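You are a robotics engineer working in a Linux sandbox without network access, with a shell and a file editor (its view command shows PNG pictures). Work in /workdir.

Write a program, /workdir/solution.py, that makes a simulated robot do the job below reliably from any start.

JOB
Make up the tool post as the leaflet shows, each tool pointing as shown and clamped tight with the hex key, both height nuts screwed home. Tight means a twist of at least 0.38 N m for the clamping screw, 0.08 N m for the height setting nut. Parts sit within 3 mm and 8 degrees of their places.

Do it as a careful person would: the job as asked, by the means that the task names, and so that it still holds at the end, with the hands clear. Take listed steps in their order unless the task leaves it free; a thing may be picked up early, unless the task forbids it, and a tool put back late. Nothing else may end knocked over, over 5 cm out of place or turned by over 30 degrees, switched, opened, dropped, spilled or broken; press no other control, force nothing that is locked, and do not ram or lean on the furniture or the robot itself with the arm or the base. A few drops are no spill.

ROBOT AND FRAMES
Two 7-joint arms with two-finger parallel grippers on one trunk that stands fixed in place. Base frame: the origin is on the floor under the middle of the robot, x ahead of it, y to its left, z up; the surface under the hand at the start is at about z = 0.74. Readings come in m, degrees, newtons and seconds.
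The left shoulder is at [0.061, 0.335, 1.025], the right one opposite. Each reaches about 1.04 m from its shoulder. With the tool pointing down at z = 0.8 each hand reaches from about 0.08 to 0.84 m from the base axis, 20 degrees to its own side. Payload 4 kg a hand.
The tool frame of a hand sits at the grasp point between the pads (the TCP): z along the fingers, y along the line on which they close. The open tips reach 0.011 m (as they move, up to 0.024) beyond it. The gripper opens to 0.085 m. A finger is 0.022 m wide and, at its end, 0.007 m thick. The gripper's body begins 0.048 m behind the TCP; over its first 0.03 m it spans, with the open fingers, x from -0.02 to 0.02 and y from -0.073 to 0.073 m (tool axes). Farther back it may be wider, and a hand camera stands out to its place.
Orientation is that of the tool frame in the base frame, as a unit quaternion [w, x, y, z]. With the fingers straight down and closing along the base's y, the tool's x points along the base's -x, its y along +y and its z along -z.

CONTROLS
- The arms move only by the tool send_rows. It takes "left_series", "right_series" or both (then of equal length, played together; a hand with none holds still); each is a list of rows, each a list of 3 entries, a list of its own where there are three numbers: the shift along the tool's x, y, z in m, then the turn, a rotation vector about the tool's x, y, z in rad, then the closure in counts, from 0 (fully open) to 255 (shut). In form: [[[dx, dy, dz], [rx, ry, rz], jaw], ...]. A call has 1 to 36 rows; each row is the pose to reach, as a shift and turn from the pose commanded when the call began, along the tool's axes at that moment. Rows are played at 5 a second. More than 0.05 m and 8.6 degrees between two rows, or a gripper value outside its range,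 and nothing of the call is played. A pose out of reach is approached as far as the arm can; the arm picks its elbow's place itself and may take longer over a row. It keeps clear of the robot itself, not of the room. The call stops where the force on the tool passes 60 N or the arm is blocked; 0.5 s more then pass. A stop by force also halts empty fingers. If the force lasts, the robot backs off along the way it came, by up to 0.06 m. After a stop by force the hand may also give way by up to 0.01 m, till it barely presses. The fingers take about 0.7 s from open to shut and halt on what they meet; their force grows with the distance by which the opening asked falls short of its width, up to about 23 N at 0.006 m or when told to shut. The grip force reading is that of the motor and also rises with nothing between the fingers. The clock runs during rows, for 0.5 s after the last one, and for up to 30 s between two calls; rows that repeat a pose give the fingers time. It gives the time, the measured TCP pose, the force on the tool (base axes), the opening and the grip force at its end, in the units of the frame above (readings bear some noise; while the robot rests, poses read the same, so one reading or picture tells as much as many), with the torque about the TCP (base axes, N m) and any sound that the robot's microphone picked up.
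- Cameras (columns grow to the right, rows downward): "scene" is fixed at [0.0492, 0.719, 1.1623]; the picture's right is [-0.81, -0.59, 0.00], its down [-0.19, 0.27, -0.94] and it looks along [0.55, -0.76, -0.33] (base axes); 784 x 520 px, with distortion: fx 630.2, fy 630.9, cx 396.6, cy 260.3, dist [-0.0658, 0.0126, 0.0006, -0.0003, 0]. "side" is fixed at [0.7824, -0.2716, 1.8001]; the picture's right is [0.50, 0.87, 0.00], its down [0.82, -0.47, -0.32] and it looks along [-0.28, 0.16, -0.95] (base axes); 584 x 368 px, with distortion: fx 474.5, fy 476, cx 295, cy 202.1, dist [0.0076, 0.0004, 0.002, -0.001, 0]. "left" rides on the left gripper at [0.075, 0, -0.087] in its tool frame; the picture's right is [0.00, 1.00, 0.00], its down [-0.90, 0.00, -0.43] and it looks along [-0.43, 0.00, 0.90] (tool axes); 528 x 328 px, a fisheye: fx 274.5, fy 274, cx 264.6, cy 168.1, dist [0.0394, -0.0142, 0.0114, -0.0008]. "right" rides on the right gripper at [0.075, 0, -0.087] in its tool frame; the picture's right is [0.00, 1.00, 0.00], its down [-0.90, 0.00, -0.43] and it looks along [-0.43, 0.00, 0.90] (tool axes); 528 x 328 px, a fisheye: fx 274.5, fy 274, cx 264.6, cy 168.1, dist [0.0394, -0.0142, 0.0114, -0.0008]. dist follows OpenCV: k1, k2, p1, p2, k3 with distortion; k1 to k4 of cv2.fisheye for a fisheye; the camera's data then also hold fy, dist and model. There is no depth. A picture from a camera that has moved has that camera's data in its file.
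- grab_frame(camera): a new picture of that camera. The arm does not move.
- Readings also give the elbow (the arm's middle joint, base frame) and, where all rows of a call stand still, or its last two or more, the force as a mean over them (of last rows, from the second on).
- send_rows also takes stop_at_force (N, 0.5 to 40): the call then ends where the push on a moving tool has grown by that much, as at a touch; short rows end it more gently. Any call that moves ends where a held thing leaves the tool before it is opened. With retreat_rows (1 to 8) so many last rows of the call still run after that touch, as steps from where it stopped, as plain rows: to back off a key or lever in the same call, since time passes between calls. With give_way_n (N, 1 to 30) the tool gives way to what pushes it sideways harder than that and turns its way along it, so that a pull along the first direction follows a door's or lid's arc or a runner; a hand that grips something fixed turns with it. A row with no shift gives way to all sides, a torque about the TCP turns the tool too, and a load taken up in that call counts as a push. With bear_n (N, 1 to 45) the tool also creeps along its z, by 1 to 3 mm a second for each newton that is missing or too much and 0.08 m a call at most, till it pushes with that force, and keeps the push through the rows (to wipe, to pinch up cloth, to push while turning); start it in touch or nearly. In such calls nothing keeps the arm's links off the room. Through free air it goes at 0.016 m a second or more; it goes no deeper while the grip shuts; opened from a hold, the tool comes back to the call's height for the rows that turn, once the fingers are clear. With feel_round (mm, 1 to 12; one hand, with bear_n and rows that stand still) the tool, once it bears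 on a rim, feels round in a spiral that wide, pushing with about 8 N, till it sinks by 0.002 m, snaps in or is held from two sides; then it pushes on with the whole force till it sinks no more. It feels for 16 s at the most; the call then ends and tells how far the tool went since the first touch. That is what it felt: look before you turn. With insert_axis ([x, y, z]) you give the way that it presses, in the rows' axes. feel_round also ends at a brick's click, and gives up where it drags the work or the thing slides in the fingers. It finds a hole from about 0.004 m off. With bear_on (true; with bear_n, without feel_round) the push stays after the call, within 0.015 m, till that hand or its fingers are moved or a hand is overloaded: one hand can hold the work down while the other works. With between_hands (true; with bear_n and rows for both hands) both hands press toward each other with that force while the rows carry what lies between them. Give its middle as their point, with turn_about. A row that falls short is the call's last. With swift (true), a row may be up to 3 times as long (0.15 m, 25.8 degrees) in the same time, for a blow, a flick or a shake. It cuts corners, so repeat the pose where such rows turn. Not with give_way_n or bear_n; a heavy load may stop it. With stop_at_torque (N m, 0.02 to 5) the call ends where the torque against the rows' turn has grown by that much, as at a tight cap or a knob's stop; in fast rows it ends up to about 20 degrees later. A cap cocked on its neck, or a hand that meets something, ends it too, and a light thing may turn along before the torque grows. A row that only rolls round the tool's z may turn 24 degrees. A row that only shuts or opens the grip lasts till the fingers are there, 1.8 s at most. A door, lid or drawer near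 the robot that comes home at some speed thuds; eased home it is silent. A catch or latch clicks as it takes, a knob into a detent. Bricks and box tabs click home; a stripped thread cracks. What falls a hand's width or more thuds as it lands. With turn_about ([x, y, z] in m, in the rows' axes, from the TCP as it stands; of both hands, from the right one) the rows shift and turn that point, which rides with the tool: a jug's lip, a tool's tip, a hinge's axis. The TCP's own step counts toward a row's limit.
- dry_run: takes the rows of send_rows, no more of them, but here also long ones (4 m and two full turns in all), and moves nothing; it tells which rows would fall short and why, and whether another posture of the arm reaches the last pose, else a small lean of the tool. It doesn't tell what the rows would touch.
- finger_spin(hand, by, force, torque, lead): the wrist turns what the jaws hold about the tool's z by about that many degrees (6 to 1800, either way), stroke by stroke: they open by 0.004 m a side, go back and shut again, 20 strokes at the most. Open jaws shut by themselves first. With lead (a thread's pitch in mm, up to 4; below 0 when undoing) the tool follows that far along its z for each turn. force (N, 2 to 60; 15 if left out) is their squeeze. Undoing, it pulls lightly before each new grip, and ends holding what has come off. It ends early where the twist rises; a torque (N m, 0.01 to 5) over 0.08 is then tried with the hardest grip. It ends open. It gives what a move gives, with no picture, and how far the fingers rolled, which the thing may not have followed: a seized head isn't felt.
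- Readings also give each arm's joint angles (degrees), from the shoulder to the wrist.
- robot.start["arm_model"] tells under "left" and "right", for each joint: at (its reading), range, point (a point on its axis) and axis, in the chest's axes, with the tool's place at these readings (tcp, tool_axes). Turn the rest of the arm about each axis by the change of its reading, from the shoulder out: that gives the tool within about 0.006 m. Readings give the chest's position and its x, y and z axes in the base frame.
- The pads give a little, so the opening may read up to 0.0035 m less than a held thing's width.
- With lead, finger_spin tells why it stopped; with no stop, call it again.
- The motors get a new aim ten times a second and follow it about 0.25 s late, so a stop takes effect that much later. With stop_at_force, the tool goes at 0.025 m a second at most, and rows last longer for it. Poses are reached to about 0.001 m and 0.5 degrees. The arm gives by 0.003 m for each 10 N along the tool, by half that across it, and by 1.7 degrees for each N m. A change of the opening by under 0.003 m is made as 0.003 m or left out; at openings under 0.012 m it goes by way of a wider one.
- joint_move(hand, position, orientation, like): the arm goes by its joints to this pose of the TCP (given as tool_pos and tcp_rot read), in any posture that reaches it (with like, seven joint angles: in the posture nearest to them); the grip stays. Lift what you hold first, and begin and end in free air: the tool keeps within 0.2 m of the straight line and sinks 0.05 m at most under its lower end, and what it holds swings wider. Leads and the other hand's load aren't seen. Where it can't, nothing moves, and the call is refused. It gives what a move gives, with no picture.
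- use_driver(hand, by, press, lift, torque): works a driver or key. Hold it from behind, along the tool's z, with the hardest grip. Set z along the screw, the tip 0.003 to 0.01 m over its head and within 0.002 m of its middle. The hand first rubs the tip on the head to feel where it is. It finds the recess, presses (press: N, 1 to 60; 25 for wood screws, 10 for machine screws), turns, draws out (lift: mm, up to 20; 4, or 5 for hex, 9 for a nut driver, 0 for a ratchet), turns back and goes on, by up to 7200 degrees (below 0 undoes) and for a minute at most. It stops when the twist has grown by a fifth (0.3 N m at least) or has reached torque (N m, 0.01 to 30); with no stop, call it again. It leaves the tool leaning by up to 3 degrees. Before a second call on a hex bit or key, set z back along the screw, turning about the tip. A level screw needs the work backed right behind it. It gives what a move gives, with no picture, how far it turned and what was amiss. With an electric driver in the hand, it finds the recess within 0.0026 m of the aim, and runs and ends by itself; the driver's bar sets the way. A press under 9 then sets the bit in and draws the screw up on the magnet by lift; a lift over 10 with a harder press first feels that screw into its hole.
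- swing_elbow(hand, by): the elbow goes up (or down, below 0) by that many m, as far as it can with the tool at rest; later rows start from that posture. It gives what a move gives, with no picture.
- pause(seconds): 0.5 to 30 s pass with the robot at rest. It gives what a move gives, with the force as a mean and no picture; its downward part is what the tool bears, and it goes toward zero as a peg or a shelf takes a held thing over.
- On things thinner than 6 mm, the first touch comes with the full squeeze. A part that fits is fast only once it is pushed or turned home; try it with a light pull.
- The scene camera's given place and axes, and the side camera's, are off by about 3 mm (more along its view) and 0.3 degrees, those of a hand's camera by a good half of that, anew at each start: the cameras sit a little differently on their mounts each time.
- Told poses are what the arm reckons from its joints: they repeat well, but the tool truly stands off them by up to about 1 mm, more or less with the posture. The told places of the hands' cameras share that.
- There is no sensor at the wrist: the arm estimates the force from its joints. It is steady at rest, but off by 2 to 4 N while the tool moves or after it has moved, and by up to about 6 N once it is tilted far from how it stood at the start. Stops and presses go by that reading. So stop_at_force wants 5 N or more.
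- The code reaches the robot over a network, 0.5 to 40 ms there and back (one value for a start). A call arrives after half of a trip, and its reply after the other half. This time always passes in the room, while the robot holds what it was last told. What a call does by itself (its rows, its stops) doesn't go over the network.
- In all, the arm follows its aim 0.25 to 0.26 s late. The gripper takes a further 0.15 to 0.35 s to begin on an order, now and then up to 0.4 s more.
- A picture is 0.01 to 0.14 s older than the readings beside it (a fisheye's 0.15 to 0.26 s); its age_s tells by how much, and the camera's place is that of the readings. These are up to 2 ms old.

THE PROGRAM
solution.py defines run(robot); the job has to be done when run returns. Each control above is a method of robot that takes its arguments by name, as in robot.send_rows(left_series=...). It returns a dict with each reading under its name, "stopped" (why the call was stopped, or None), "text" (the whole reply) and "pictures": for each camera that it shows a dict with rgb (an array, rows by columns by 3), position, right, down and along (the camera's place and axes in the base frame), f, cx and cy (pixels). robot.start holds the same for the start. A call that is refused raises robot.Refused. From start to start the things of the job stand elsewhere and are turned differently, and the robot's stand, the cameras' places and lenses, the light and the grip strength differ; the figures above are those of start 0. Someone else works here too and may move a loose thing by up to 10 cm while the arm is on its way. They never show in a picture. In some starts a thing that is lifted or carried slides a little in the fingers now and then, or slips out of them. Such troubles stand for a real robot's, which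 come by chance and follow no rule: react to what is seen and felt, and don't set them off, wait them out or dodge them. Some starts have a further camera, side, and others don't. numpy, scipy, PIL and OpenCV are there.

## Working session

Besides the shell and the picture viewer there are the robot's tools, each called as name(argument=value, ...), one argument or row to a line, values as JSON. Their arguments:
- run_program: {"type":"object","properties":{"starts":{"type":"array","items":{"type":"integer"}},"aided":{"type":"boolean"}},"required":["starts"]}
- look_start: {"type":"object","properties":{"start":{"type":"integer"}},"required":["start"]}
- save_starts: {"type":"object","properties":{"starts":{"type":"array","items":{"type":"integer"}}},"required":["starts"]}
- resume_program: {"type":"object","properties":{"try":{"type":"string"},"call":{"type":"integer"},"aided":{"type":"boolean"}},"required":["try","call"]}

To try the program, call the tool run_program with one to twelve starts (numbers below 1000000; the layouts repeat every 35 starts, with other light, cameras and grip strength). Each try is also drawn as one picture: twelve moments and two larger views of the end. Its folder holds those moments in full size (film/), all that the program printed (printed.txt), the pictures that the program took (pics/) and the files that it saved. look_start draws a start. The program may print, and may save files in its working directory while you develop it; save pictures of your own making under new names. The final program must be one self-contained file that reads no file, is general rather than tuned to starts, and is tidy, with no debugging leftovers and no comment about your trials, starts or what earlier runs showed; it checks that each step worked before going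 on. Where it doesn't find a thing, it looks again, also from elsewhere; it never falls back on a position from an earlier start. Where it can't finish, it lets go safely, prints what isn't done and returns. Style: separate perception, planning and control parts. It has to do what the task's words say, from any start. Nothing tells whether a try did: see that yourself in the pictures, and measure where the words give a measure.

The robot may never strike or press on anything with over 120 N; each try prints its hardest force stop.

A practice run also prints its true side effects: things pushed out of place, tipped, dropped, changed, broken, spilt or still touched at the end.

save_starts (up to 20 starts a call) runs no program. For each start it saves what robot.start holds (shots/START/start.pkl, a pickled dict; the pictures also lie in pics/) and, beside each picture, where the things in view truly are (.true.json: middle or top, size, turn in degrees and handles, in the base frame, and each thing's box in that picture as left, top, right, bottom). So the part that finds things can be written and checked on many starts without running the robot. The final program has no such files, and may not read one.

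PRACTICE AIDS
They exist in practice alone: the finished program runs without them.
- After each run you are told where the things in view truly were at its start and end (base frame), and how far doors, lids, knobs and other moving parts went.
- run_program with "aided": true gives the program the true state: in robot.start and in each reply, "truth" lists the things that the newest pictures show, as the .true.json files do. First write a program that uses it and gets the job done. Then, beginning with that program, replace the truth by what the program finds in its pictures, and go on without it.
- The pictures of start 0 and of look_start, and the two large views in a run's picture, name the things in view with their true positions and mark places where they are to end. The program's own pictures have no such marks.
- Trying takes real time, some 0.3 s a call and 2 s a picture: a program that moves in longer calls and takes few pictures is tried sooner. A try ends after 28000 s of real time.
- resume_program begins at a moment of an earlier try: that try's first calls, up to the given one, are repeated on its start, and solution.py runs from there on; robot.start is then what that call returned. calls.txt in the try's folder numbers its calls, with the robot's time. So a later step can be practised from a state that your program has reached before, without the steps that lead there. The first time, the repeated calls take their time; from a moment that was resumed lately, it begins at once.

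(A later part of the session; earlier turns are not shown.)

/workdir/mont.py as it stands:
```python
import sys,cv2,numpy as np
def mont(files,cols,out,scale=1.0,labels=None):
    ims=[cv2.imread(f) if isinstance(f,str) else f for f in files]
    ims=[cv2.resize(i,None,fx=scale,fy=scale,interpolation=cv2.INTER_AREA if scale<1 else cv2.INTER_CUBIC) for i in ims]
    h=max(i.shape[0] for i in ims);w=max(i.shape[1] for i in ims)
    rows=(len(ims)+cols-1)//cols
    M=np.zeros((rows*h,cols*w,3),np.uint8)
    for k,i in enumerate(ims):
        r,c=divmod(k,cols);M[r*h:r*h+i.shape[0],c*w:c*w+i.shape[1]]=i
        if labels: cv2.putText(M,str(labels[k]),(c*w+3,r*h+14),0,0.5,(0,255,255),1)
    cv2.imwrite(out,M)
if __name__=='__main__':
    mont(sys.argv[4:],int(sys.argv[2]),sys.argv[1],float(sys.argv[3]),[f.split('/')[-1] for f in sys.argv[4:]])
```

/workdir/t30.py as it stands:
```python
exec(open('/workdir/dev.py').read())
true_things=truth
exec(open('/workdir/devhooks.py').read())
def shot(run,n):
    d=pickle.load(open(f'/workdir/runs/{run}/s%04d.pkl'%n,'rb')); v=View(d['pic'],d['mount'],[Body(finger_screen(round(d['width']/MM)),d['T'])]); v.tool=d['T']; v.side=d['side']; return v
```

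```bash
cd /workdir; cat src/30_parts.py
```

```text
# Tints: a range of brightness and a range of warmth.
DARK, COPPER, SILVER = ((-3, -0.15), (-0.4, 0.3)), ((-1, 0.5), (0.55, 2)), ((-0.6, 1.5), (-0.1, 0.35))
WOOD, GOLD = ((-0.3, 2), (0.3, 2)), ((-0.3, 2), (0.55, 3))
BUSY = 0.055


class Kind:
    """A sort of loose part: how many there are, how they look and lie, and the turns that leave them the same."""

    def __init__(self, shape, count, tints, heights, lies, twins=(np.eye(3),), round_=False):
        self.shape, self.name, self.count, self.tints, self.stances = shape, shape.name, count, tints, lies
        self.heights = heights
        self.twins = [turned(np.eye(4), rotation, shape.middle) for rotation in twins]
        self.round = round_
        self.seen = 0.32 if tints is SILVER else 0.42    # close pictures show at least this share of its edges

    def tinted(self, tints):
        """Whether these tints, one for each view, may be those of such a part."""
        (darkest, brightest), (coldest, warmest) = self.tints
        return len(tints) > 0 and in_range(np.median(tints, 0), ((darkest - 0.4, brightest + 0.1), (coldest - 0.1, warmest + 0.1)))


def leaning(*slants, floors=(0, BOARD_TOP)):
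    return [Stance(pitch, roll, floors=floors, leaning=True) for pitch, roll in slants]


PLUNGERS = Kind(PLUNGER, 2, COPPER, (15, 24), [Stance(period=180), Stance(90, period=90), *leaning((30, 0), (0, 30))],
                [rot(Z, a) @ rot(X, b) for a in (0, 180) for b in (0, 90, 180, 270)])
SPINDLES = Kind(SPINDLE, 2, SILVER, (18, 27, 42, 54),
                [Stance(period=60), Stance(82), Stance(180, period=1),
                 *leaning((15, 0), (65, 0), (100, 0))], [rot(Z, 60 * k) for k in range(6)])
HOLDERS = Kind(HOLDER, 2, DARK, (36, 45), [Stance(), Stance(90), Stance(-90), Stance(roll=90),
                                           *leaning((16, 0), (-16, 0), (0, 9), (0, -9), floors=(0, 5))])
TOOLS = Kind(TOOL, 2, DARK, (12, 21, 27), [Stance(floors=(0, BOARD_TOP, 16)), *leaning((7, 0), (-7, 0), (15, 0))])
SCREWS = Kind(SCREW, 4, SILVER, (9, 18, 27, 39), [Stance(period=1), Stance(180, period=1),
                                                  Stance(82), *leaning((60, 0), (105, 0))], round_=True)
NUTS = Kind(NUT, 2, SILVER, (21, 30, 39), [Stance(period=1), Stance(180, period=1), Stance(98),
                                           *leaning((20, 0), (75, 0), (115, 0))], round_=True)
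KEYS = Kind(KEY, 1, DARK, (6, 15, 21), [Stance(roll=roll, floors=(0, BOARD_TOP, 16)) for roll in (90, -90)]
            + leaning((0, 80), (0, 100), (0, -80), (0, -100), floors=(0, 8)))
KINDS = (HOLDERS, TOOLS, KEYS, NUTS, SPINDLES, PLUNGERS, SCREWS)


class Part(Body):
    def __init__(self, kind, T):
        super().__init__(kind.shape, T)
        self.kind, self.match, self.evidence = kind, 0.0, 0.0
        self.seat = None    # where on the block it has been fitted
        self.views = []     # close views of it as it lies now
        self.failures = collections.Counter()    # of the grasps that were tried on it


def best_views(views, body, count, others=()):
    """The views that show most of a body."""
    points = apply(body.T, body.shape.middle + 0.5 * (body.shape.skin[::max(1, len(body.shape.skin) // 12)] - body.shape.middle))
    worth = []
    for view in views:
        seen = view.contains(view.project(points))
        seen[seen] = ~view.hidden(points[seen], others)
        worth.append(seen.mean() / np.linalg.norm(view.eye - body.middle) ** 2)
    return [views[k] for k in np.argsort(worth)[::-1][:count] if worth[k] > 0.3 * max(worth)]


def refit(body, views, shift_mm, turn_degrees, others=(), reaches=(4, 2.5, 1.5), slack=0.3):
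    """Fit a body to the views; gives the covariance. The cameras may give way by `slack` millimetres meanwhile."""
    moves = Freedom(pose(body.middle), shift_mm, turn_degrees)
    links = [Link(body, view, [moves], [Freedom(None, slack, slack / 10)], others) for view in views]
    spread = adjust(links, reaches)[:6, :6] if links else np.eye(6)
    body.match, body.evidence = agreement(body, views, others)
    for link in links:
        link.view.T = link.view_start
    return spread


def flat_pose(part, others, bench):
    """The pose near its own in which a part lies flat on the bench, on a board or in a socket; None if it leans."""
    up = part.T[2, :3]
    ups = [twin[:3, :3] @ stance.rotation[2] for stance in part.kind.stances if not stance.leaning for twin in part.kind.twins]
    if part.kind.tints is SILVER:
        ups = [math.hypot(*u[:2]) * level(heading(up)) + u[2] * Z for u in ups]
    nearest = min(ups, key=lambda u: angle(u, up))
    T = turned(part.T, spin(swing(part.T[:3, :3] @ nearest, Z)), part.middle)
    socketed = any(np.linalg.norm((T - socket)[:2, 3]) < 0.004 for body in others for _, socket in sockets_of(body))
    drops = bench + MM * np.array([SOCKET_FLOOR] if socketed else [0, BOARD_TOP, 16]) - apply(T, part.shape.corners)[:, 2].min()
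    drop = drops[np.argmin(abs(drops))]
    return shifted(T, drop * Z) if angle(nearest, up) < 7 and abs(drop) < 0.003 else None


def refine(part, views, others, bench):
    """Fit a part to close views, lying flat unless it looks clearly better otherwise."""
    free = Part(part.kind, part.T)
    refit(free, views, 2, 4, others, (6, 4, 2.5, 1.5))
    flats = [Part(part.kind, T) for T in (flat_pose(part, others, bench), flat_pose(free, others, bench)) if T is not None]
    for flat in flats:
        refit(flat, views, (2, 2, 0.1), (0.1, 0.1, 4), others, (5, 3, 1.5))
    doubt = 0.08 if borne(free, others, bench, 0.0015) else 0.4
    best = max([free, *flats], key=lambda p: p.match - doubt * (p is free))
    part.T, part.match = best.T, best.match


def gauge_grip(part, tool, grasp, grip, views, others, shift_mm=(0.4, 0.7, 0.25), swing_degrees=0.5):
    """Fit a held part to pictures, from a guess of its pose in the tool frame.

    The shifts are level between the pads, across them, and down. The part's size in a picture may not set its distance.
    """
    fit = Part(part.kind, tool @ grip)
    moves = Freedom(pose(apply(fit.T, grasp.point), frame(downhill(tool), tool[:3, 1])), shift_mm, (0.5, swing_degrees, 0.7))
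    links = [Link(fit, view, [moves], [Freedom(pose(view.eye, frame(fit.middle - view.eye, tool[:3, 1])), (0, 0, 3), 0)],
                  others) for view in views]
    adjust(links, (5, 3, 2, 1.5))
    fit.match = agreement(fit, views, others)[0]
    for link in links:
        link.view.T = link.view_start
    return fit


def downhill(tool):
    """The steepest way down in the plane of the pads."""
    return unit(tool[2, 1] * tool[:3, 1] - Z)


def gauge_slide(part, tool, grasp, grip, views, others):
    """The likeliest fit of a held part that has slid down between the pads, or swung about them."""
    fits = []
    for drop, turn in itertools.product((0, 3, 6, 9), (0, -6, 6, -13, 13, -22, 22)):
        slid = shifted(turned(grip, rot(Y, turn), apply(grip, grasp.point)), drop * MM * downhill(tool) @ tool[:3, :3])
        fits.append(gauge_grip(part, tool, grasp, slid, views, others, (0.5, 0.7, 1.2), 2))
        fits[-1].match -= 0.004 * abs(turn)
    return max(fits, key=lambda fit: fit.match)


def find_head(view, T):
    """The middle of the top of a screw that stands about at the pose T; None if the view does not show it."""
    top = Body(SCREW_TOP, T)
    refit(top, [view], (1.5, 1.5, 0.01), 0.01, (), (5, 3, 2, 1.5), slack=0.01)
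    return apply(top.T, 0.028 * Z) if top.match > 0.5 else None


def find_key_tip(views, guess):
    """Where the key's dark end stands out beyond the pads, in the tool frame and level with the guess; or None."""
    corners = np.array([(1.73, -3, -12), (1.73, -3, 0), (3.46, 0, 0), (1.73, 3, 0), (1.73, 3, -12)]) * MM
    rim = np.linspace(corners[:-1], corners[1:], 10, axis=1)[:, 1:-1]
    pads = np.linspace([(11, -4.1, 8), (11, 4.1, 8)], [(11, -4.1, 22), (11, 4.1, 22)], 8, axis=1) * MM
    outward = np.array([-Y, level(-30), level(30), Y, -Y, Y])[:, None] * 0.6 * MM
    tips = guess + grid_points((-0.004, 0.004), (-0.0025, 0.0025), 0.1 * MM, 0).reshape(-1, 1, 1, 3)
    points, scores = np.concatenate([tips + rim, tips * Y + pads], 1), 0
    for view in views:
        outer, inner = (view.sample(view.tint, view.project(apply(view.tool, points + s * outward)).reshape(len(tips), -1, 2))
                        for s in BOTH)
        scores = scores + (outer - inner)[..., 0].clip(-0.5, 0.8).reshape(points.shape[:3]).mean(2) / len(views)
    best = scores.sum(1).argmax()
    note('tip', tips[best, 0, 0] / MM, scores[best])
    return tips[best, 0, 0] if scores[best, 1:3].mean() > 0.2 else None


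def agreement(body, views, others=()):
    """The share of a body's edges that the pictures show, and their length in millimetres beyond chance."""
    traces = [Trace(body, view, 2, others) for view in views]
    fresh = [view.fresh[tuple(np.round(t.pixels).astype(int).T[::-1])] for view, t in zip(views, traces)]
    total = sum(t.length @ f for t, f in zip(traces, fresh))
    if total < 20:
        return 0.0, 0.0
    share = sum(t.match() * f @ t.length for t, f in zip(traces, fresh)) / total
    return share, (share - 0.3) * np.mean([f.sum() for f in fresh]) * body.shape.step / MM


def tint_of(body, views, others=()):
    """The tint of a body's surface in each view that shows it."""
    tints = []
    for view in views:
        points = apply(body.T, body.shape.skin)
        points = points[view.contains(view.project(points))]
        points = points[~view.hidden(points, [body, *others])]
        if len(points) > 3:
            tints.append(np.median(view.sample(view.tint, view.project(points)[None])[0], 0))
    return np.array(tints).reshape(-1, 2)


def overlap(a, b):
    """How deep two bodies reach into each other; below zero, the gap between them."""
    if np.linalg.norm(a.middle - b.middle) > a.shape.radius + b.shape.radius + 0.005:
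        return -0.005
    points = apply(inverse(b.T) @ a.T, a.shape.bulk)
    depth = -b.shape.depth(points)
    for hole in b.shape.holes:
        depth = np.minimum(depth, hole.depth(points))
    return depth.max()


def borne(body, others, bench, play):
    """Whether a body rests on something and reaches into nothing, give or take the play."""
    deepest = max(bench - apply(body.T, body.shape.corners)[:, 2].min(), *[overlap(body, other) for other in others])
    return abs(deepest) < play


def find_fixture(relief, views, shape, cells, yaws, others=()):
    """A thing that stands flat on the bench at one of the cells; None if there is none."""
    bodies = []
    for T, _ in search(relief, shape, Stance(floors=[0]), cells, 3, yaws):
        bodies.append(Body(shape, pose(np.r_[T[:2, 3], relief.bench], rot(Z, heading(T[:3, 0])))))
        refit(bodies[-1], best_views(views, bodies[-1], 5, others), (3, 3, 0.3), (0, 0, 2), others)
    best = max(bodies, key=lambda body: body.match, default=None)
    return best if best and best.match > 0.35 else None


def insert_shows(tool, views, others):
    """Above zero if the views show a bright insert where this pose of a tool has it, below zero if dark steel."""
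    vote = 0.0
    for view in views:
        points = apply(tool.T, np.vstack([INSERT, INSERT - 0.009 * X - MM * Z]))
        facing = unit(view.eye - points[0]) @ tool.T[:3, 2]
        if facing > 0.3 and view.contains(view.project(points)).all() and not view.hidden(points, others).any():
            insert, shank = np.median(view.sample(view.tint, view.project(points).reshape(2, -1, 2)), axis=1)
            vote += facing * (1 if (insert - shank).sum() > 0.6 else -1)
    return vote


def settle_tool(tool, views, others):
    """Tell which end of a tool is the point and which face bears the gold insert."""
    variants = []
    for (flip, about), roll in itertools.product(((0, 0), (180, 0), (180, -5)), (0, 90, 180, 270)):
        variant = Part(TOOLS, tool.T @ turned(np.eye(4), rot(Z, flip) @ rot(X, roll), TOOL.middle + about * MM * X))
        refit(variant, views, 1.5, 2, others, (3, 1.5))
        variants.append((variant.match + 0.08 * np.clip(insert_shows(variant, views, others), -2, 2), variant))
    tool.T = max(variants, key=lambda item: item[0])[1].T


def explain(kinds, relief, views, cells, others):
    """The part that best explains what is seen above a patch of cells, or None."""
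    best = None
    for slanted in (False, True):
        for kind in kinds:
            for stance in (s for s in kind.stances if s.leaning == slanted):
                for T, _ in search(relief, kind.shape, stance, cells, 1 if stance.period < 100 else 2,
                                   possible=lambda T: borne(Body(kind.shape, T), others, relief.bench, 0.0035)):
                    part = Part(kind, T)
                    shown = best_views(views, part, 5, others)
                    refit(part, shown, stance.shift_mm, stance.turn_degrees, others)
                    part.worth = part.evidence * part.match * (0.8 if slanted else 1)
                    if (part.match > 0.42 and (best is None or part.worth > best.worth)
                            and borne(part, others, relief.bench, 0.003) and kind.tinted(tint_of(part, shown, others))):
                        best = part
        if best and best.match > (0.55 if best.kind.tints is SILVER else 0.7):
            break
    if best and best.kind is TOOLS:
        settle_tool(best, best_views(views, best, 6, others), others)
    return best


def sockets_of(body):
    """The sockets of a board: the kind of part that each takes, and the pose of that part in it."""
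    return [(SPINDLES if bore > 10 else SCREWS, body.T @ pose(np.array([SOCKET_X, side * y, SOCKET_FLOOR]) * MM))
            for side, shape in BOARDS.items() if body.shape is shape for y, _, _, bore in SOCKETS]


def in_sockets(board, views, others):
    """The parts that stand in the sockets of a board."""
    for kind, T in sockets_of(board):
        parts = [Part(kind, T @ pose(rotation=rot(Z, yaw))) for yaw in ((0,) if kind.round else (0, 15, 30, 45))]
        shown = [] if any(overlap(parts[0], o) > 0.002 for o in others) else best_views(views, parts[0], 5, others)
        for part in parts:
            refit(part, shown, (0.7, 0.7, 0.3), (0.5, 0.5, 8), others)
        part = max(parts, key=lambda p: p.match)
        if part.match > 0.45 and kind.tinted(tint_of(part, shown, others)):
            yield part


def find_parts(wanted, views, known, bench, low, high, areas):
    """Find so many parts of each kind; the large ones first."""
    for view in views:
        view.discount([])
    found = [part for board in known for part in in_sockets(board, views, known)
             if wanted.get(part.kind) and between(part.middle, low, high)]
    for group, radius in (((HOLDERS, TOOLS, KEYS), 0.06), ((PLUNGERS,), 0.016), ((NUTS, SPINDLES, SCREWS), 0.02)):
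        counts = {kind: wanted.get(kind, 0) - sum(p.kind is kind for p in found) for kind in group}
        counts = {kind: count for kind, count in counts.items() if count > 0}
        if counts:
            for view in views:
                view.discount([*known, *found], areas)
            found += find_group(counts, radius, Relief(views, bench, low, high, 20), views, [*known, *found])
    for view in views:
        view.discount([])
    return found


def find_group(counts, radius, relief, views, known):
    """Find parts of kinds that look alike, in patches of that radius, from the busiest on."""
    kinds, parts = list(counts), []
    cells = relief.cells(sorted({h for kind in kinds for h in kind.heights}), kinds[0].tints, BUSY, round(radius / 0.003))
    cells = cells[outside(cells, [body for body in known if body.shape not in SLABS])]
    for _ in range(2 * sum(counts.values()) + 8):
        if not len(cells) or all(sum(p.kind is k and p.match > 0.5 for p in parts) >= counts[k] for k in kinds):
            break
        weights = relief.busy_at(cells)
        crowd = cKDTree(cells).query_ball_point(cells, radius / 3)
        distance = np.linalg.norm(cells - cells[np.argmax([weights[near].sum() for near in crowd])], axis=1)
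        part = explain(kinds, relief, views, cells[distance < radius], [*known, *parts])
        keep = distance > radius / 2
        if part:
            parts.append(part)
            keep = (distance > radius / 10) & outside(cells, [part], radius / 3)
        cells = cells[keep]
    parts.sort(key=lambda part: -part.worth)
    return [part for kind in kinds for part in [p for p in parts if p.kind is kind][:counts[kind]]]


def outside(cells, bodies, margin=0.004):
    """Which cells of the bench lie clear of the bodies, as seen from above."""
    clear = np.ones(len(cells), bool)
    for body in bodies:
        clear &= cKDTree(apply(body.T, body.shape.skin)[:, :2]).query(cells[:, :2])[0] > margin
    return clear
```

```bash
cd /workdir; cat src/12_shapes.py | sed -n 1,103p; cat t34.py; ls runs/041_start4/s0[23]*.pkl | tr '\n' ' ' | sed 's/runs.041_start4.s//g;s/.pkl//g'
```

```text
BOTH = (1, -1)
BLOCK_TOP, HOLDER_HEIGHT, BOARD_TOP = 76, 37.5, 9

# The block: x runs along the tools, the dovetails are at +y and -y, z = 0 is the bench.
BLOCK = Shape('block', [
    prism([(a * x, b * y) for a in BOTH for b in BOTH for x, y in ((60, 80), (55, 85))], 0, 14),
    box(-37.7, 37.7, -69.8, 69.8, 14, 30), box(-41.9, 41.9, -41.9, 41.9, 30, BLOCK_TOP), hexagon(14.8, BLOCK_TOP, 83),
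    *[prism([(-16.4, s * 41.9), (16.4, s * 41.9), (22.5, s * 50.9), (-22.5, s * 50.9)], 30, BLOCK_TOP) for s in BOTH]],
    [*[Round(15, 56, BLOCK_TOP, 0, s * 21) for s in BOTH],
     *[box(-8.3, 8.3, s * 30, s * 50.9, 45.7, 62.3) for s in BOTH]], step=3, skin_step=4)

# The holder: the groove is at -x, the slot for the tool at +x.
STUD_X, HOLE_X, HOLE_Y, SLOT_FLOOR = -4, 8.5, 26, 8.7
HOLDER = Shape('holder', [
    box(-8.4, 0, -42, 42, 0, HOLDER_HEIGHT), box(0, 17.5, -42, 42, 0, SLOT_FLOOR),
    box(0, 17.5, -42, 42, 23.7, HOLDER_HEIGHT), Round(7.3, HOLDER_HEIGHT, 55, STUD_X),
    *[prism([(-17.5, s * 17.6), (-8.4, s * 23.5), (-8.4, s * 42), (-17.5, s * 42)], 0, HOLDER_HEIGHT) for s in BOTH]],
    [Round(8.5, 30, HOLDER_HEIGHT, HOLE_X, s * HOLE_Y) for s in BOTH], step=2)

# The tool: its point is at +x, with the gold insert on top.
TOOL = Shape('tool', [box(-54, 43.7, -5.9, 5.9, 0, 12), prism([(43.7, -5.9), (43.7, 5.9), (52.5, 0)], 0, 12),
                      prism([(43.7, -4.9), (43.7, 4.9), (54, 0)], 12, 13)], step=2, middle=(0, 0, 6))
TOOL_ENDS = Shape('ends', TOOL.solids, [box(-51.5, 36, -9, 9, -3, 16)], step=1.2, middle=(0, 0, 6))    # outside its holder
INSERT = np.array([(45.5, -2, 13), (45.5, 0, 13), (45.5, 2, 13), (47.5, 0, 13), (49.5, 0, 13)]) * MM
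PLUNGER = Shape('plunger', [box(-9.9, 9.9, -7.9, 7.9, 0, 15.9)])
PLUNGER_FACE = np.array([(-9.9, y, z) for y in (-3, 0, 3) for z in (5, 8, 11)]) * MM
SPINDLE = Shape('spindle', [Round(13.9, 0.4, 28), Round(21.4, 28, 31.6), hexagon(13.9, 31.6, 43.7)])
SCREW = Shape('screw', [Round(7, 0.3, 20), Round(12.7, 20, 28)], [Round(6.6, 24, 28)], step=1.2)
SCREW_TOP = Shape('top', [Round(12.9, 27.9, 28)], step=0.8)
NUT = Shape('nut', [Round(29.5, 0, 4), Round(15.3, 4, 19.2), Round(21.8, 19.2, 31)], [Round(9.4, 0, 31)])


def hex_bar(*stations):
    """Pieces of a hexagonal bar that lies in the x-z plane, through stations (x, z, its direction there)."""
    rings = [[(x - r * math.sin(math.radians(a)), y, z + r * math.cos(math.radians(a))) for r, y in polygon(6, 6.9)]
             for x, z, a in stations]
    return [Solid(a + b) for a, b in zip(rings, rings[1:])]


# The hex key: the long arm runs up z from its tip, the short arm along +x.
KEY = Shape('key', hex_bar((0, 0, 90), (0, 82.3, 90), (1.3, 87, 60), (4.7, 90.4, 30), (9.4, 91.7, 0), (32.7, 91.7, 0)),
            step=2, skin_step=2.5, middle=(0, 0, 55))
REST = Shape('rest', [box(-65, 65, -35, 35, 0, 8), *[box(x - 4, x + 4, -30, 30, 8, 16) for x in (-42.3, 42.3)]],
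             step=3, skin_step=4)

SOCKETS = ((-50, 24, 39, 15), (5, 16.5, 31, 8.4), (55, 16.5, 31, 8.4))    # y, diameter, top, bore
SOCKET_X, SOCKET_FLOOR = -25, 11


def board_shape(side):
    cradles = [box(x - 4, x + 4, side * (20 + y0), side * (20 + y1), z0, z1) for x in (30, 90)
               for y0, y1, z0, z1 in ((-11.3, 11.3, BOARD_TOP, 16), (-11.3, -6.5, 16, 19.5), (6.5, 11.3, 16, 19.5))]
    return Shape('board', [box(-115, 115, -85, 85, 0, BOARD_TOP), *cradles,
                           *[Round(d, BOARD_TOP, top, SOCKET_X, side * y) for y, d, top, _ in SOCKETS]],
                 [Round(bore, BOARD_TOP, top, SOCKET_X, side * y) for y, _, top, bore in SOCKETS], step=3, skin_step=4)


BOARDS = {side: board_shape(side) for side in BOTH}
SLABS = (REST, *BOARDS.values())

# The leaflet stands on its lower edge and leans back, towards +x.
LEAFLET_UP = rot(Y, 32) @ Z
LEAFLET = Shape('leaflet', [Solid([up * LEAFLET_UP + y * Y + back * X
                                   for up in (0, 305) for y in (-215, 215) for back in (0, 1.5)])], step=6, skin_step=8,
                middle=(0, 0, 0))
LEAFLET_STAND = Shape('stand', [Solid([(x, y, z) for y in (-170, 170) for x, z in ((5, 0), (170, 0), (90, 130))])],
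                      step=20, skin_step=8)


def tip_reach(width):
    """How far the finger tips stand beyond the TCP at an opening (both in millimetres)."""
    return math.sqrt(57.5 ** 2 - (width / 2 - 5.5) ** 2) - 33


def pad_solids(width):
    tip = tip_reach(width)
    return [box(-11, 11, s * width / 2, s * (width / 2 + 7), tip - 37.5, tip) for s in BOTH]


@functools.cache
def hand_shape(width):
    """The gripper, its camera and the wrist in the tool frame, at an opening in whole millimetres."""
    h, tip = width / 2, tip_reach(width)
    backs = [box(-8, 8, s * (h + 7), s * (h + 13), tip - 37.5, tip - 6) for s in BOTH]
    links = [Solid([(a * x, s * y, z) for a in BOTH for x, y, z in (
        (15, h, tip - 36), (15, h + 15, tip - 34), (15, h + 36, tip - 39), (19, 69 + h / 7, -62),
        (20, 69 + h / 7, -92), (20, 6, -62), (20, 6, -92))]) for s in BOTH]
    return Shape('hand', [*pad_solids(width), *backs, *links, box(-20, 20, -40, 40, -104, -46), Round(80, -150, -102),
                          box(-58, -30, -22, 22, -121, -82), box(36, 97, -16, 16, -126, -82),
                          box(30, 82, -48, 48, -175, -142), Round(96, -350, -150)], step=50, skin_step=10)


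@functools.cache
def finger_screen(width):
    """The fingers, a little enlarged, as they stand in their camera's way."""
    h, tip = width / 2, tip_reach(width)
    return Shape('fingers', [solid for s in BOTH for solid in (
        box(-12, 12, s * (h + 0.3), s * (h + 15), tip - 38, tip + 1),
        Solid([(a * x, s * y, z) for a in BOTH for x, y, z in (
            (16, h - 1, tip - 34), (16, h + 16, tip - 31), (17, h + 39, tip - 37), (21, 78, -62), (21, 5, -62))]))],
        step=50, skin_step=50)


exec(open('/workdir/t30.py').read())
def topmap(job, focus=None, half=0.12, name=None):
    t=job.terrain(); c=np.round((focus[:2]-t.ORIGIN)/MM).astype(int); h=int(half/MM)
    top=t.top[c[0]-h:c[0]+h,c[1]-h:c[1]+h][::-1,::-1]
    im=cv2.applyColorMap((np.sqrt(((top-BENCH)/0.09).clip(0,1))*255).astype(np.uint8),cv2.COLORMAP_VIRIDIS)
    return cv2.resize(im,(400,400),interpolation=cv2.INTER_NEAREST)
def why(job,part,goal):
    P=Planner(job.arms, job.terrain([part]), part, goal, job.free_spots(part))
    c,s=P.solve(); print(c,desc(s))
    for h,(arm,g) in enumerate(P.holds):
        if np.isfinite(P.strains[h,0].min()):
            k=P.strains[h,0].argmin(); T=P._tools(g,0)[k]; f,hd=(apply(T,p) for p in hand_points(round(g.width/MM))); f2,hd2=(apply(T,p) for p in hand_points(round(g.width/MM)+7))
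            print(arm.side,h%len(GRASPS[part.kind]),g.point*1e3,round(P.strains[h,0,k],2),P._check_stand(h,0)[0],np.round(np.array([P.terrain.gap(f,1),P.terrain.gap(hd,3),P.terrain.gap(f2,1),P.terrain.gap(hd2,3)])*1e3,1))
def allshots(run,lo=0,hi=99999): return [shot(run,int(f[-8:-4])) for f in sorted(glob.glob(f'runs/{run}/s*.pkl')) if lo<=int(f[-8:-4])<=hi]
0202 0205 0208 0212 0216 0220 0235 0238 0242 0246 0250 0265 0269 0273 0277 0281 0284 0287 0290 0293 0296 0299 0303 0314 0317 0320 0323 0326 0329 0332 0336 0340 0344 0350 0352 0359 0364 0374 0378 0382 0386 0390 
```

```bash
cd /workdir; python3 mont.py v/a.png 4 1 runs/041_start4/o0303_inspect.jpg runs/041_start4/o0336_inspect.jpg runs/041_start4/o0340_hover.jpg runs/041_start4/o0352_gauge.jpg runs/041_start4/o0378_inspect.jpg runs/041_start4/o0382_hover.jpg runs/041_start4/o0390_gauge.jpg runs/041_start4/o0409_examine.jpg
```

```text
(no output)
```

View /workdir/v/a.png

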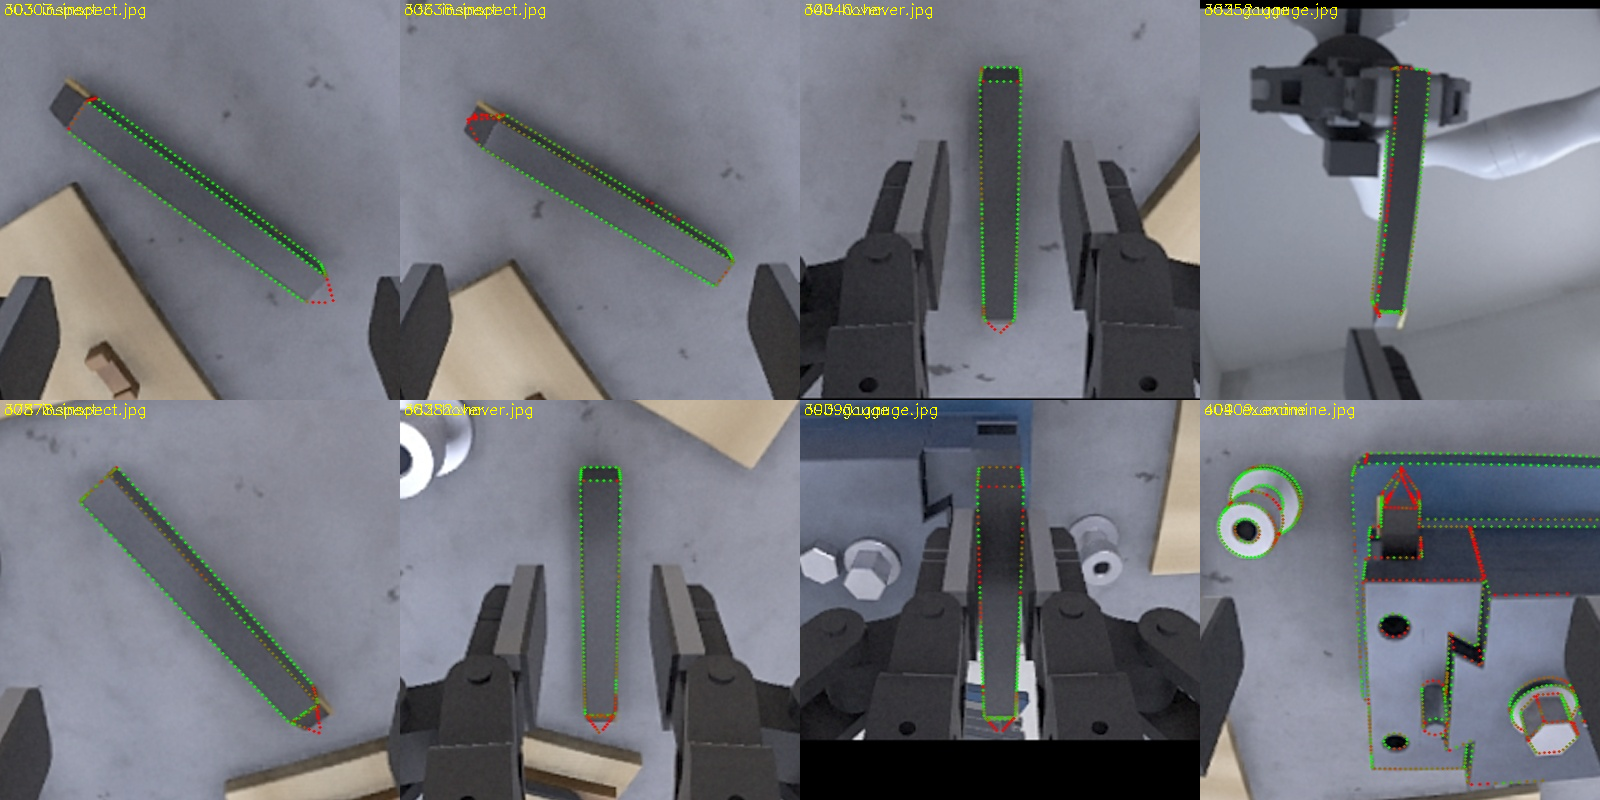

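```bash
cd /workdir; cat t30.py; cat t40.py; grep -n "class Trace" -A62 src/20_view.py
```

```text
exec(open('/workdir/dev.py').read())
true_things=truth
exec(open('/workdir/devhooks.py').read())
def shot(run,n):
    d=pickle.load(open(f'/workdir/runs/{run}/s%04d.pkl'%n,'rb')); v=View(d['pic'],d['mount'],[Body(finger_screen(round(d['width']/MM)),d['T'])]); v.tool=d['T']; v.side=d['side']; return v
exec(open('/workdir/t34.py').read())
import resource
def load_survey(k):
    run=[f[5:] for f in glob.glob('runs/04[0-3]_start*') if int(f.split('start')[1])%35==k%35 and os.path.exists(f+'/end.state')][0]
    job=restore(None,run+'/end'); views=[]
    for n in job.numbers:
        v=shot(run,n); v.arm=job.arms[v.side=='right']; v.T=v.told@v.arm.mount; views.append(v)
    T={}
    for ts in pickle.load(open(f'runs/{run}/truth.pkl','rb')):
        for t in ts or []: T[t['name'],tuple(t['centre'])]=t
    return job,views,list(T.values())
def kind_of(t):
    n=t['name']
    if any(w in n for w in ('board','rest','leaflet','block')): return None
    return HOLDERS if 'holder' in n else next((k for k in KINDS if k.name in n),None)
def judge(parts,T):
    out=[]; used=set()
    for t in T:
        k=kind_of(t)
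        if not k: continue
        def ctr(p):
            c=apply(p.T,p.shape.corners); return p.middle if k.round else (c.min(0)+c.max(0))/2
        ps=[p for p in parts if p.kind is k]; p=min(ps,key=lambda p:np.linalg.norm(ctr(p)-t['centre']),default=None)
        d=(ctr(p)-t['centre'])*1e3 if p else [99]
        if np.linalg.norm(d)>12: out.append('MISS %s %s tilt %d'%(k.name,t['centre'],t['tilt'])); continue
        used.add(id(p)); tilt=angle(p.T[:3,2],Z)
        if np.linalg.norm(d)>3.5 or (k not in(KEYS,PLUNGERS) and abs(tilt-t['tilt'])>8): out.append('off %s %s tilt %d/%d m%.2f'%(k.name,np.round(d,1),tilt,t['tilt'],p.match))
    out+=['GHOST %s %s m%.2f'%(p.kind.name,np.round(p.middle,3),p.match) for p in parts if id(p) not in used]
    return out
if __name__=='__main__':
  for k in map(int,sys.argv[1:]):
    job,views,T=load_survey(k); w=job.world; t=time.process_time()
    w.find_fixtures(views); w.parts=w.find_parts(w.lacking(),views,*w.bounds())
    print(k,'fix',len(w.fixtures),w.leaflet is not None,'t',round(time.process_time()-t),'MB',resource.getrusage(0).ru_maxrss//1024,judge(w.parts,T),'screws',[round(p.match,2) for p in w.parts if p.kind is SCREWS],flush=True)
    os.makedirs('runs/sv',exist_ok=True); job.robot=None
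    for a in job.arms: a.robot=None
    job.robot=job.arms[0].robot=job.arms[1].robot='r'; save(job,'runs/sv/%d'%k,'x')
117:class Trace:
118-    """The visible edges of a body in one view, and the picture's edges found across each of their points."""
119-
120-    def __init__(self, body, view, reach, others=()):
121-        points, tangents = body.shape.edges(apply(inverse(body.T), view.eye))
122-        points, tangents = apply(body.T, points), tangents @ body.T[:3, :3].T
123-        pixels, slopes = view.linearise(points)
124-        along = np.einsum('nij,nj->ni', slopes, tangents)
125-        length = np.linalg.norm(along, axis=1) * body.shape.step
126-        keep = view.contains(pixels) & (length > 0.2 * body.shape.step * np.linalg.norm(slopes[:, 0], axis=1))
127-        keep[keep] = ~view.hidden(points[keep], others)
128-        self.points, self.pixels, self.length = points[keep], pixels[keep], length[keep]
129-        along = unit(along[keep])
130-        self.normals = np.c_[-along[:, 1], along[:, 0]]
131-        self.slopes = np.einsum('ni,nij->nj', self.normals, slopes[keep])
132-        self.offsets, self.strengths = np.zeros((2, len(self.points), 3))
133-        if len(self.points):
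134-            self._search(view, along, reach)
135-
136-    def _search(self, view, along, reach):
137-        steps = np.arange(-math.ceil(reach) - 1.5, math.ceil(reach) + 2, 0.5)
138-        line = self.pixels[:, None] + steps[:, None] * self.normals[:, None]
139-        before, at, after = (view.sample(view.smooth, line + k * along[:, None]) for k in (-1.2, 0, 1.2))
140-        profile = (before + at + after) / 3
141-        across = np.linalg.norm(profile[:, 2:] - profile[:, :-2], axis=2)
142-        lengthwise = np.linalg.norm(after - before, axis=2)[:, 1:-1] / 2.4
143-        contrast = (across - lengthwise) / np.sqrt(profile[:, 1:-1].mean(2) + 20)
144-        a, b, c = across[:, :-2], across[:, 1:-1], across[:, 2:]
145-        peaks = np.where((b >= a) & (b > c), contrast[:, 1:-1].clip(0), 0)
146-        places = steps[2:-2] + 0.25 * (a - c) / np.minimum(a - 2 * b + c, -1e-6)
147-        best = np.argsort(-peaks, axis=1)[:, :3]
148-        strength = np.take_along_axis(peaks, best, 1)
149-        self.offsets = np.take_along_axis(places, best, 1).clip(-50, 50)
150-        self.strengths = strength ** 2 / (strength ** 2 + view.faint ** 2)
151-
152-    def pull(self, moved, sigma):
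153-        """For points that have moved so far across their edges: where the picture wants each, and how firmly."""
154-        share = self.strengths * np.exp(-0.5 * ((self.offsets - moved[:, None]) / sigma) ** 2)
155-        total = share.sum(1)
156-        return (share * self.offsets).sum(1) / (total + 1e-9), total / (total + 0.25) * np.minimum(self.length, 3) / 3
157-
158-    def match(self, sigma=0.7):
159-        """How well each point sits on an edge of the picture, from 0 to 1."""
160-        return (self.strengths * np.exp(-0.5 * (self.offsets / sigma) ** 2)).max(1)
161-
162-
163-class Freedom:
164-    """Up to six unknowns of a fit: a shift and a turn along the axes of the frame `where`, with their spreads."""
165-
166-    def __init__(self, where, shift_mm, turn_degrees):
167-        self.where = where
168-        self.spread = np.r_[np.broadcast_to(shift_mm, 3) * MM, np.radians(np.broadcast_to(turn_degrees, 3))] + 1e-7
169-        self.value = np.zeros(6)
170-
171-    @property
172-    def local(self):
173-        return pose(self.value[:3], spin(self.value[3:]))
174-
175-    def motion(self, where=None):
176-        where = self.where if where is None else where
177-        return where @ self.local @ inverse(where)
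178-
179-    def slopes(self, trace, where):
```

```bash
cd /workdir; grep -H "inspect tool" runs/0[34]*_start*/log.txt | sed -e 's/  */ /g' -e 's/runs.//;s/.log.txt//' | awk '{print}' | cut -c1-140 | tail -50
```

```text
039_start11: 268 inspect tool [ 0.14 0.12 -0.1 ] 0.7 TRUE [-0.2 0.76 -0.45] yaw 90.0 -1 tilt 0 0.1 
039_start11: 318 inspect tool [ 0.06 -0.34 -0.78] 0.7 TRUE [-1.27 -1.53 0.34] yaw -49.0 -140 tilt 12 12.5 
039_start2: 268 inspect tool [ 0.33 -0.4 -0.17] 0.72 TRUE [-1.47 1.82 -0.5 ] yaw -121.0 150 tilt 0 0.1 
039_start2: 318 inspect tool [-0.3 -0.34 -0.21] 0.79 TRUE [-1.48 -1.46 -0.43] yaw -13.0 -103 tilt 0 0.1 
039_start3: 252 inspect tool [-0.57 -0.32 -0.98] 0.79 TRUE [-0.91 0.18 0.41] yaw 75.0 169 tilt 90 88.2 
039_start3: 345 inspect tool [-0.39 -0.04 -0.15] 0.8 TRUE [-1.48 2.14 -0.54] yaw -170.0 100 tilt 0 0.0 
039_start3: 370 inspect tool [ 0.39 1.6 -0.01] 0.79 TRUE [-2.94 -2.09 -0.48] yaw -30.0 -120 tilt 0 0.2 
039_start3: 410 inspect tool [ 0.4 0.02 -0.05] 0.78 TRUE [-0.38 0.95 -0.41] yaw 90.0 0 tilt 0 0.1 
041_start1: 427 inspect tool [0.58 0.11 0.72] 0.74 TRUE [ 0.06 -1. -0.21] yaw -91.0 179 tilt 9 9.0 
041_start1: 466 inspect tool [-0.65 0.65 -0.3 ] 0.72 TRUE [-1.7 -2.65 -0.52] yaw -23.0 -113 tilt 0 0.1 
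041_start1: 489 inspect tool [ 0.69 0.23 -0. ] 0.82 TRUE [ 2.86 -1.7 -0.5 ] yaw 30.0 -60 tilt 0 0.0 
041_start2: 270 inspect tool [-0.01 -0.55 -0.39] 0.74 TRUE [-1.07 1.97 -0.43] yaw -121.0 149 tilt 0 0.2 
041_start2: 319 inspect tool [ 0.32 -0.43 0.17] 0.8 TRUE [-2.01 -1.38 -0.46] yaw -13.0 -103 tilt 0 0.1 
041_start3: 254 inspect tool [-0.23 0.24 0.59] 0.79 TRUE [-1.18 -0.43 -1.3 ] yaw 75.0 169 tilt 90 89.0 
041_start3: 296 inspect tool [-0.28 1.41 0.06] 0.75 TRUE [-0.7 -0.39 -0.56] yaw 180.0 90 tilt 0 0.0 
041_start3: 335 inspect tool [-0.32 -0.19 -0.33] 0.75 TRUE [-1.41 1.73 -0.5 ] yaw -170.0 100 tilt 0 0.1 
041_start4: 269 inspect tool [-0.62 0.03 0.28] 0.73 TRUE [-1.24 0.98 -0.46] yaw -159.0 111 tilt 0 0.1 
041_start4: 303 inspect tool [-0.38 -0.27 -0.55] 0.82 TRUE [-0.72 8.36 1.63] yaw 36.0 -67 tilt 90 177.3 
041_start4: 336 inspect tool [-0.84 0.98 -1.25] 0.71 TRUE [-0.35 0.94 1.18] yaw 65.0 119 tilt 90 176.5 
041_start4: 378 inspect tool [-0.47 1.12 0.02] 0.81 TRUE [-3.07 1.34 -0.52] yaw -6.0 120 tilt 90 0.0 
041_start4: 487 inspect tool [-3.21 -2.16 -3.09] 0.22 TRUE [-157.37 -95.4 28.48] yaw -96.0 -175 tilt 90 144.7 
041_start4: 558 inspect tool [-0.46 -0.12 -1.49] 0.71 TRUE [ 0.69 0.3 -0.3 ] yaw 90.0 -61 tilt 87 87.9 
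041_start4: 597 inspect tool [-0.2 -0.05 -0.02] 0.82 TRUE [-2.36 -1.43 -0.48] yaw -30.0 -120 tilt 0 0.2 
041_start5: 297 inspect tool [ 0.67 -1.09 0. ] 0.72 TRUE [-2.83 -1.84 1.21] yaw -64.0 -154 tilt 7 6.4 
041_start5: 321 inspect tool [ 0.1 -0.87 -0.02] 0.83 TRUE [-1.07 -0.15 -0.48] yaw 0.0 -90 tilt 0 0.2 
041_start5: 364 inspect tool [-0.67 0.37 0.26] 0.77 TRUE [-1.8 1.51 -0.38] yaw -102.0 168 tilt 0 0.1 
041_start5: 387 inspect tool [ 0.04 -0.91 0. ] 0.83 TRUE [-1.02 0.89 -0.5 ] yaw 0.0 -90 tilt 0 0.2 
041_start6: 346 inspect tool [-0.9 -1.29 0.29] 0.75 TRUE [ 0.2 -1.7 -0.46] yaw 78.0 -12 tilt 0 0.1 
041_start6: 383 inspect tool [ 1.09 -0.41 -0.05] 0.71 TRUE [-1.1 -1.13 -0.41] yaw 91.0 -62 tilt 86 88.0 
041_start7: 290 inspect tool [-0.71 0.74 0.18] 0.72 TRUE [ 2.44 1.54 -0.49] yaw 124.0 34 tilt 0 0.1 
041_start7: 329 inspect tool [-0.97 -0.09 -0.55] 0.79 TRUE [ 2.1 -1.91 0.5 ] yaw 21.0 -68 tilt 8 7.7 
```

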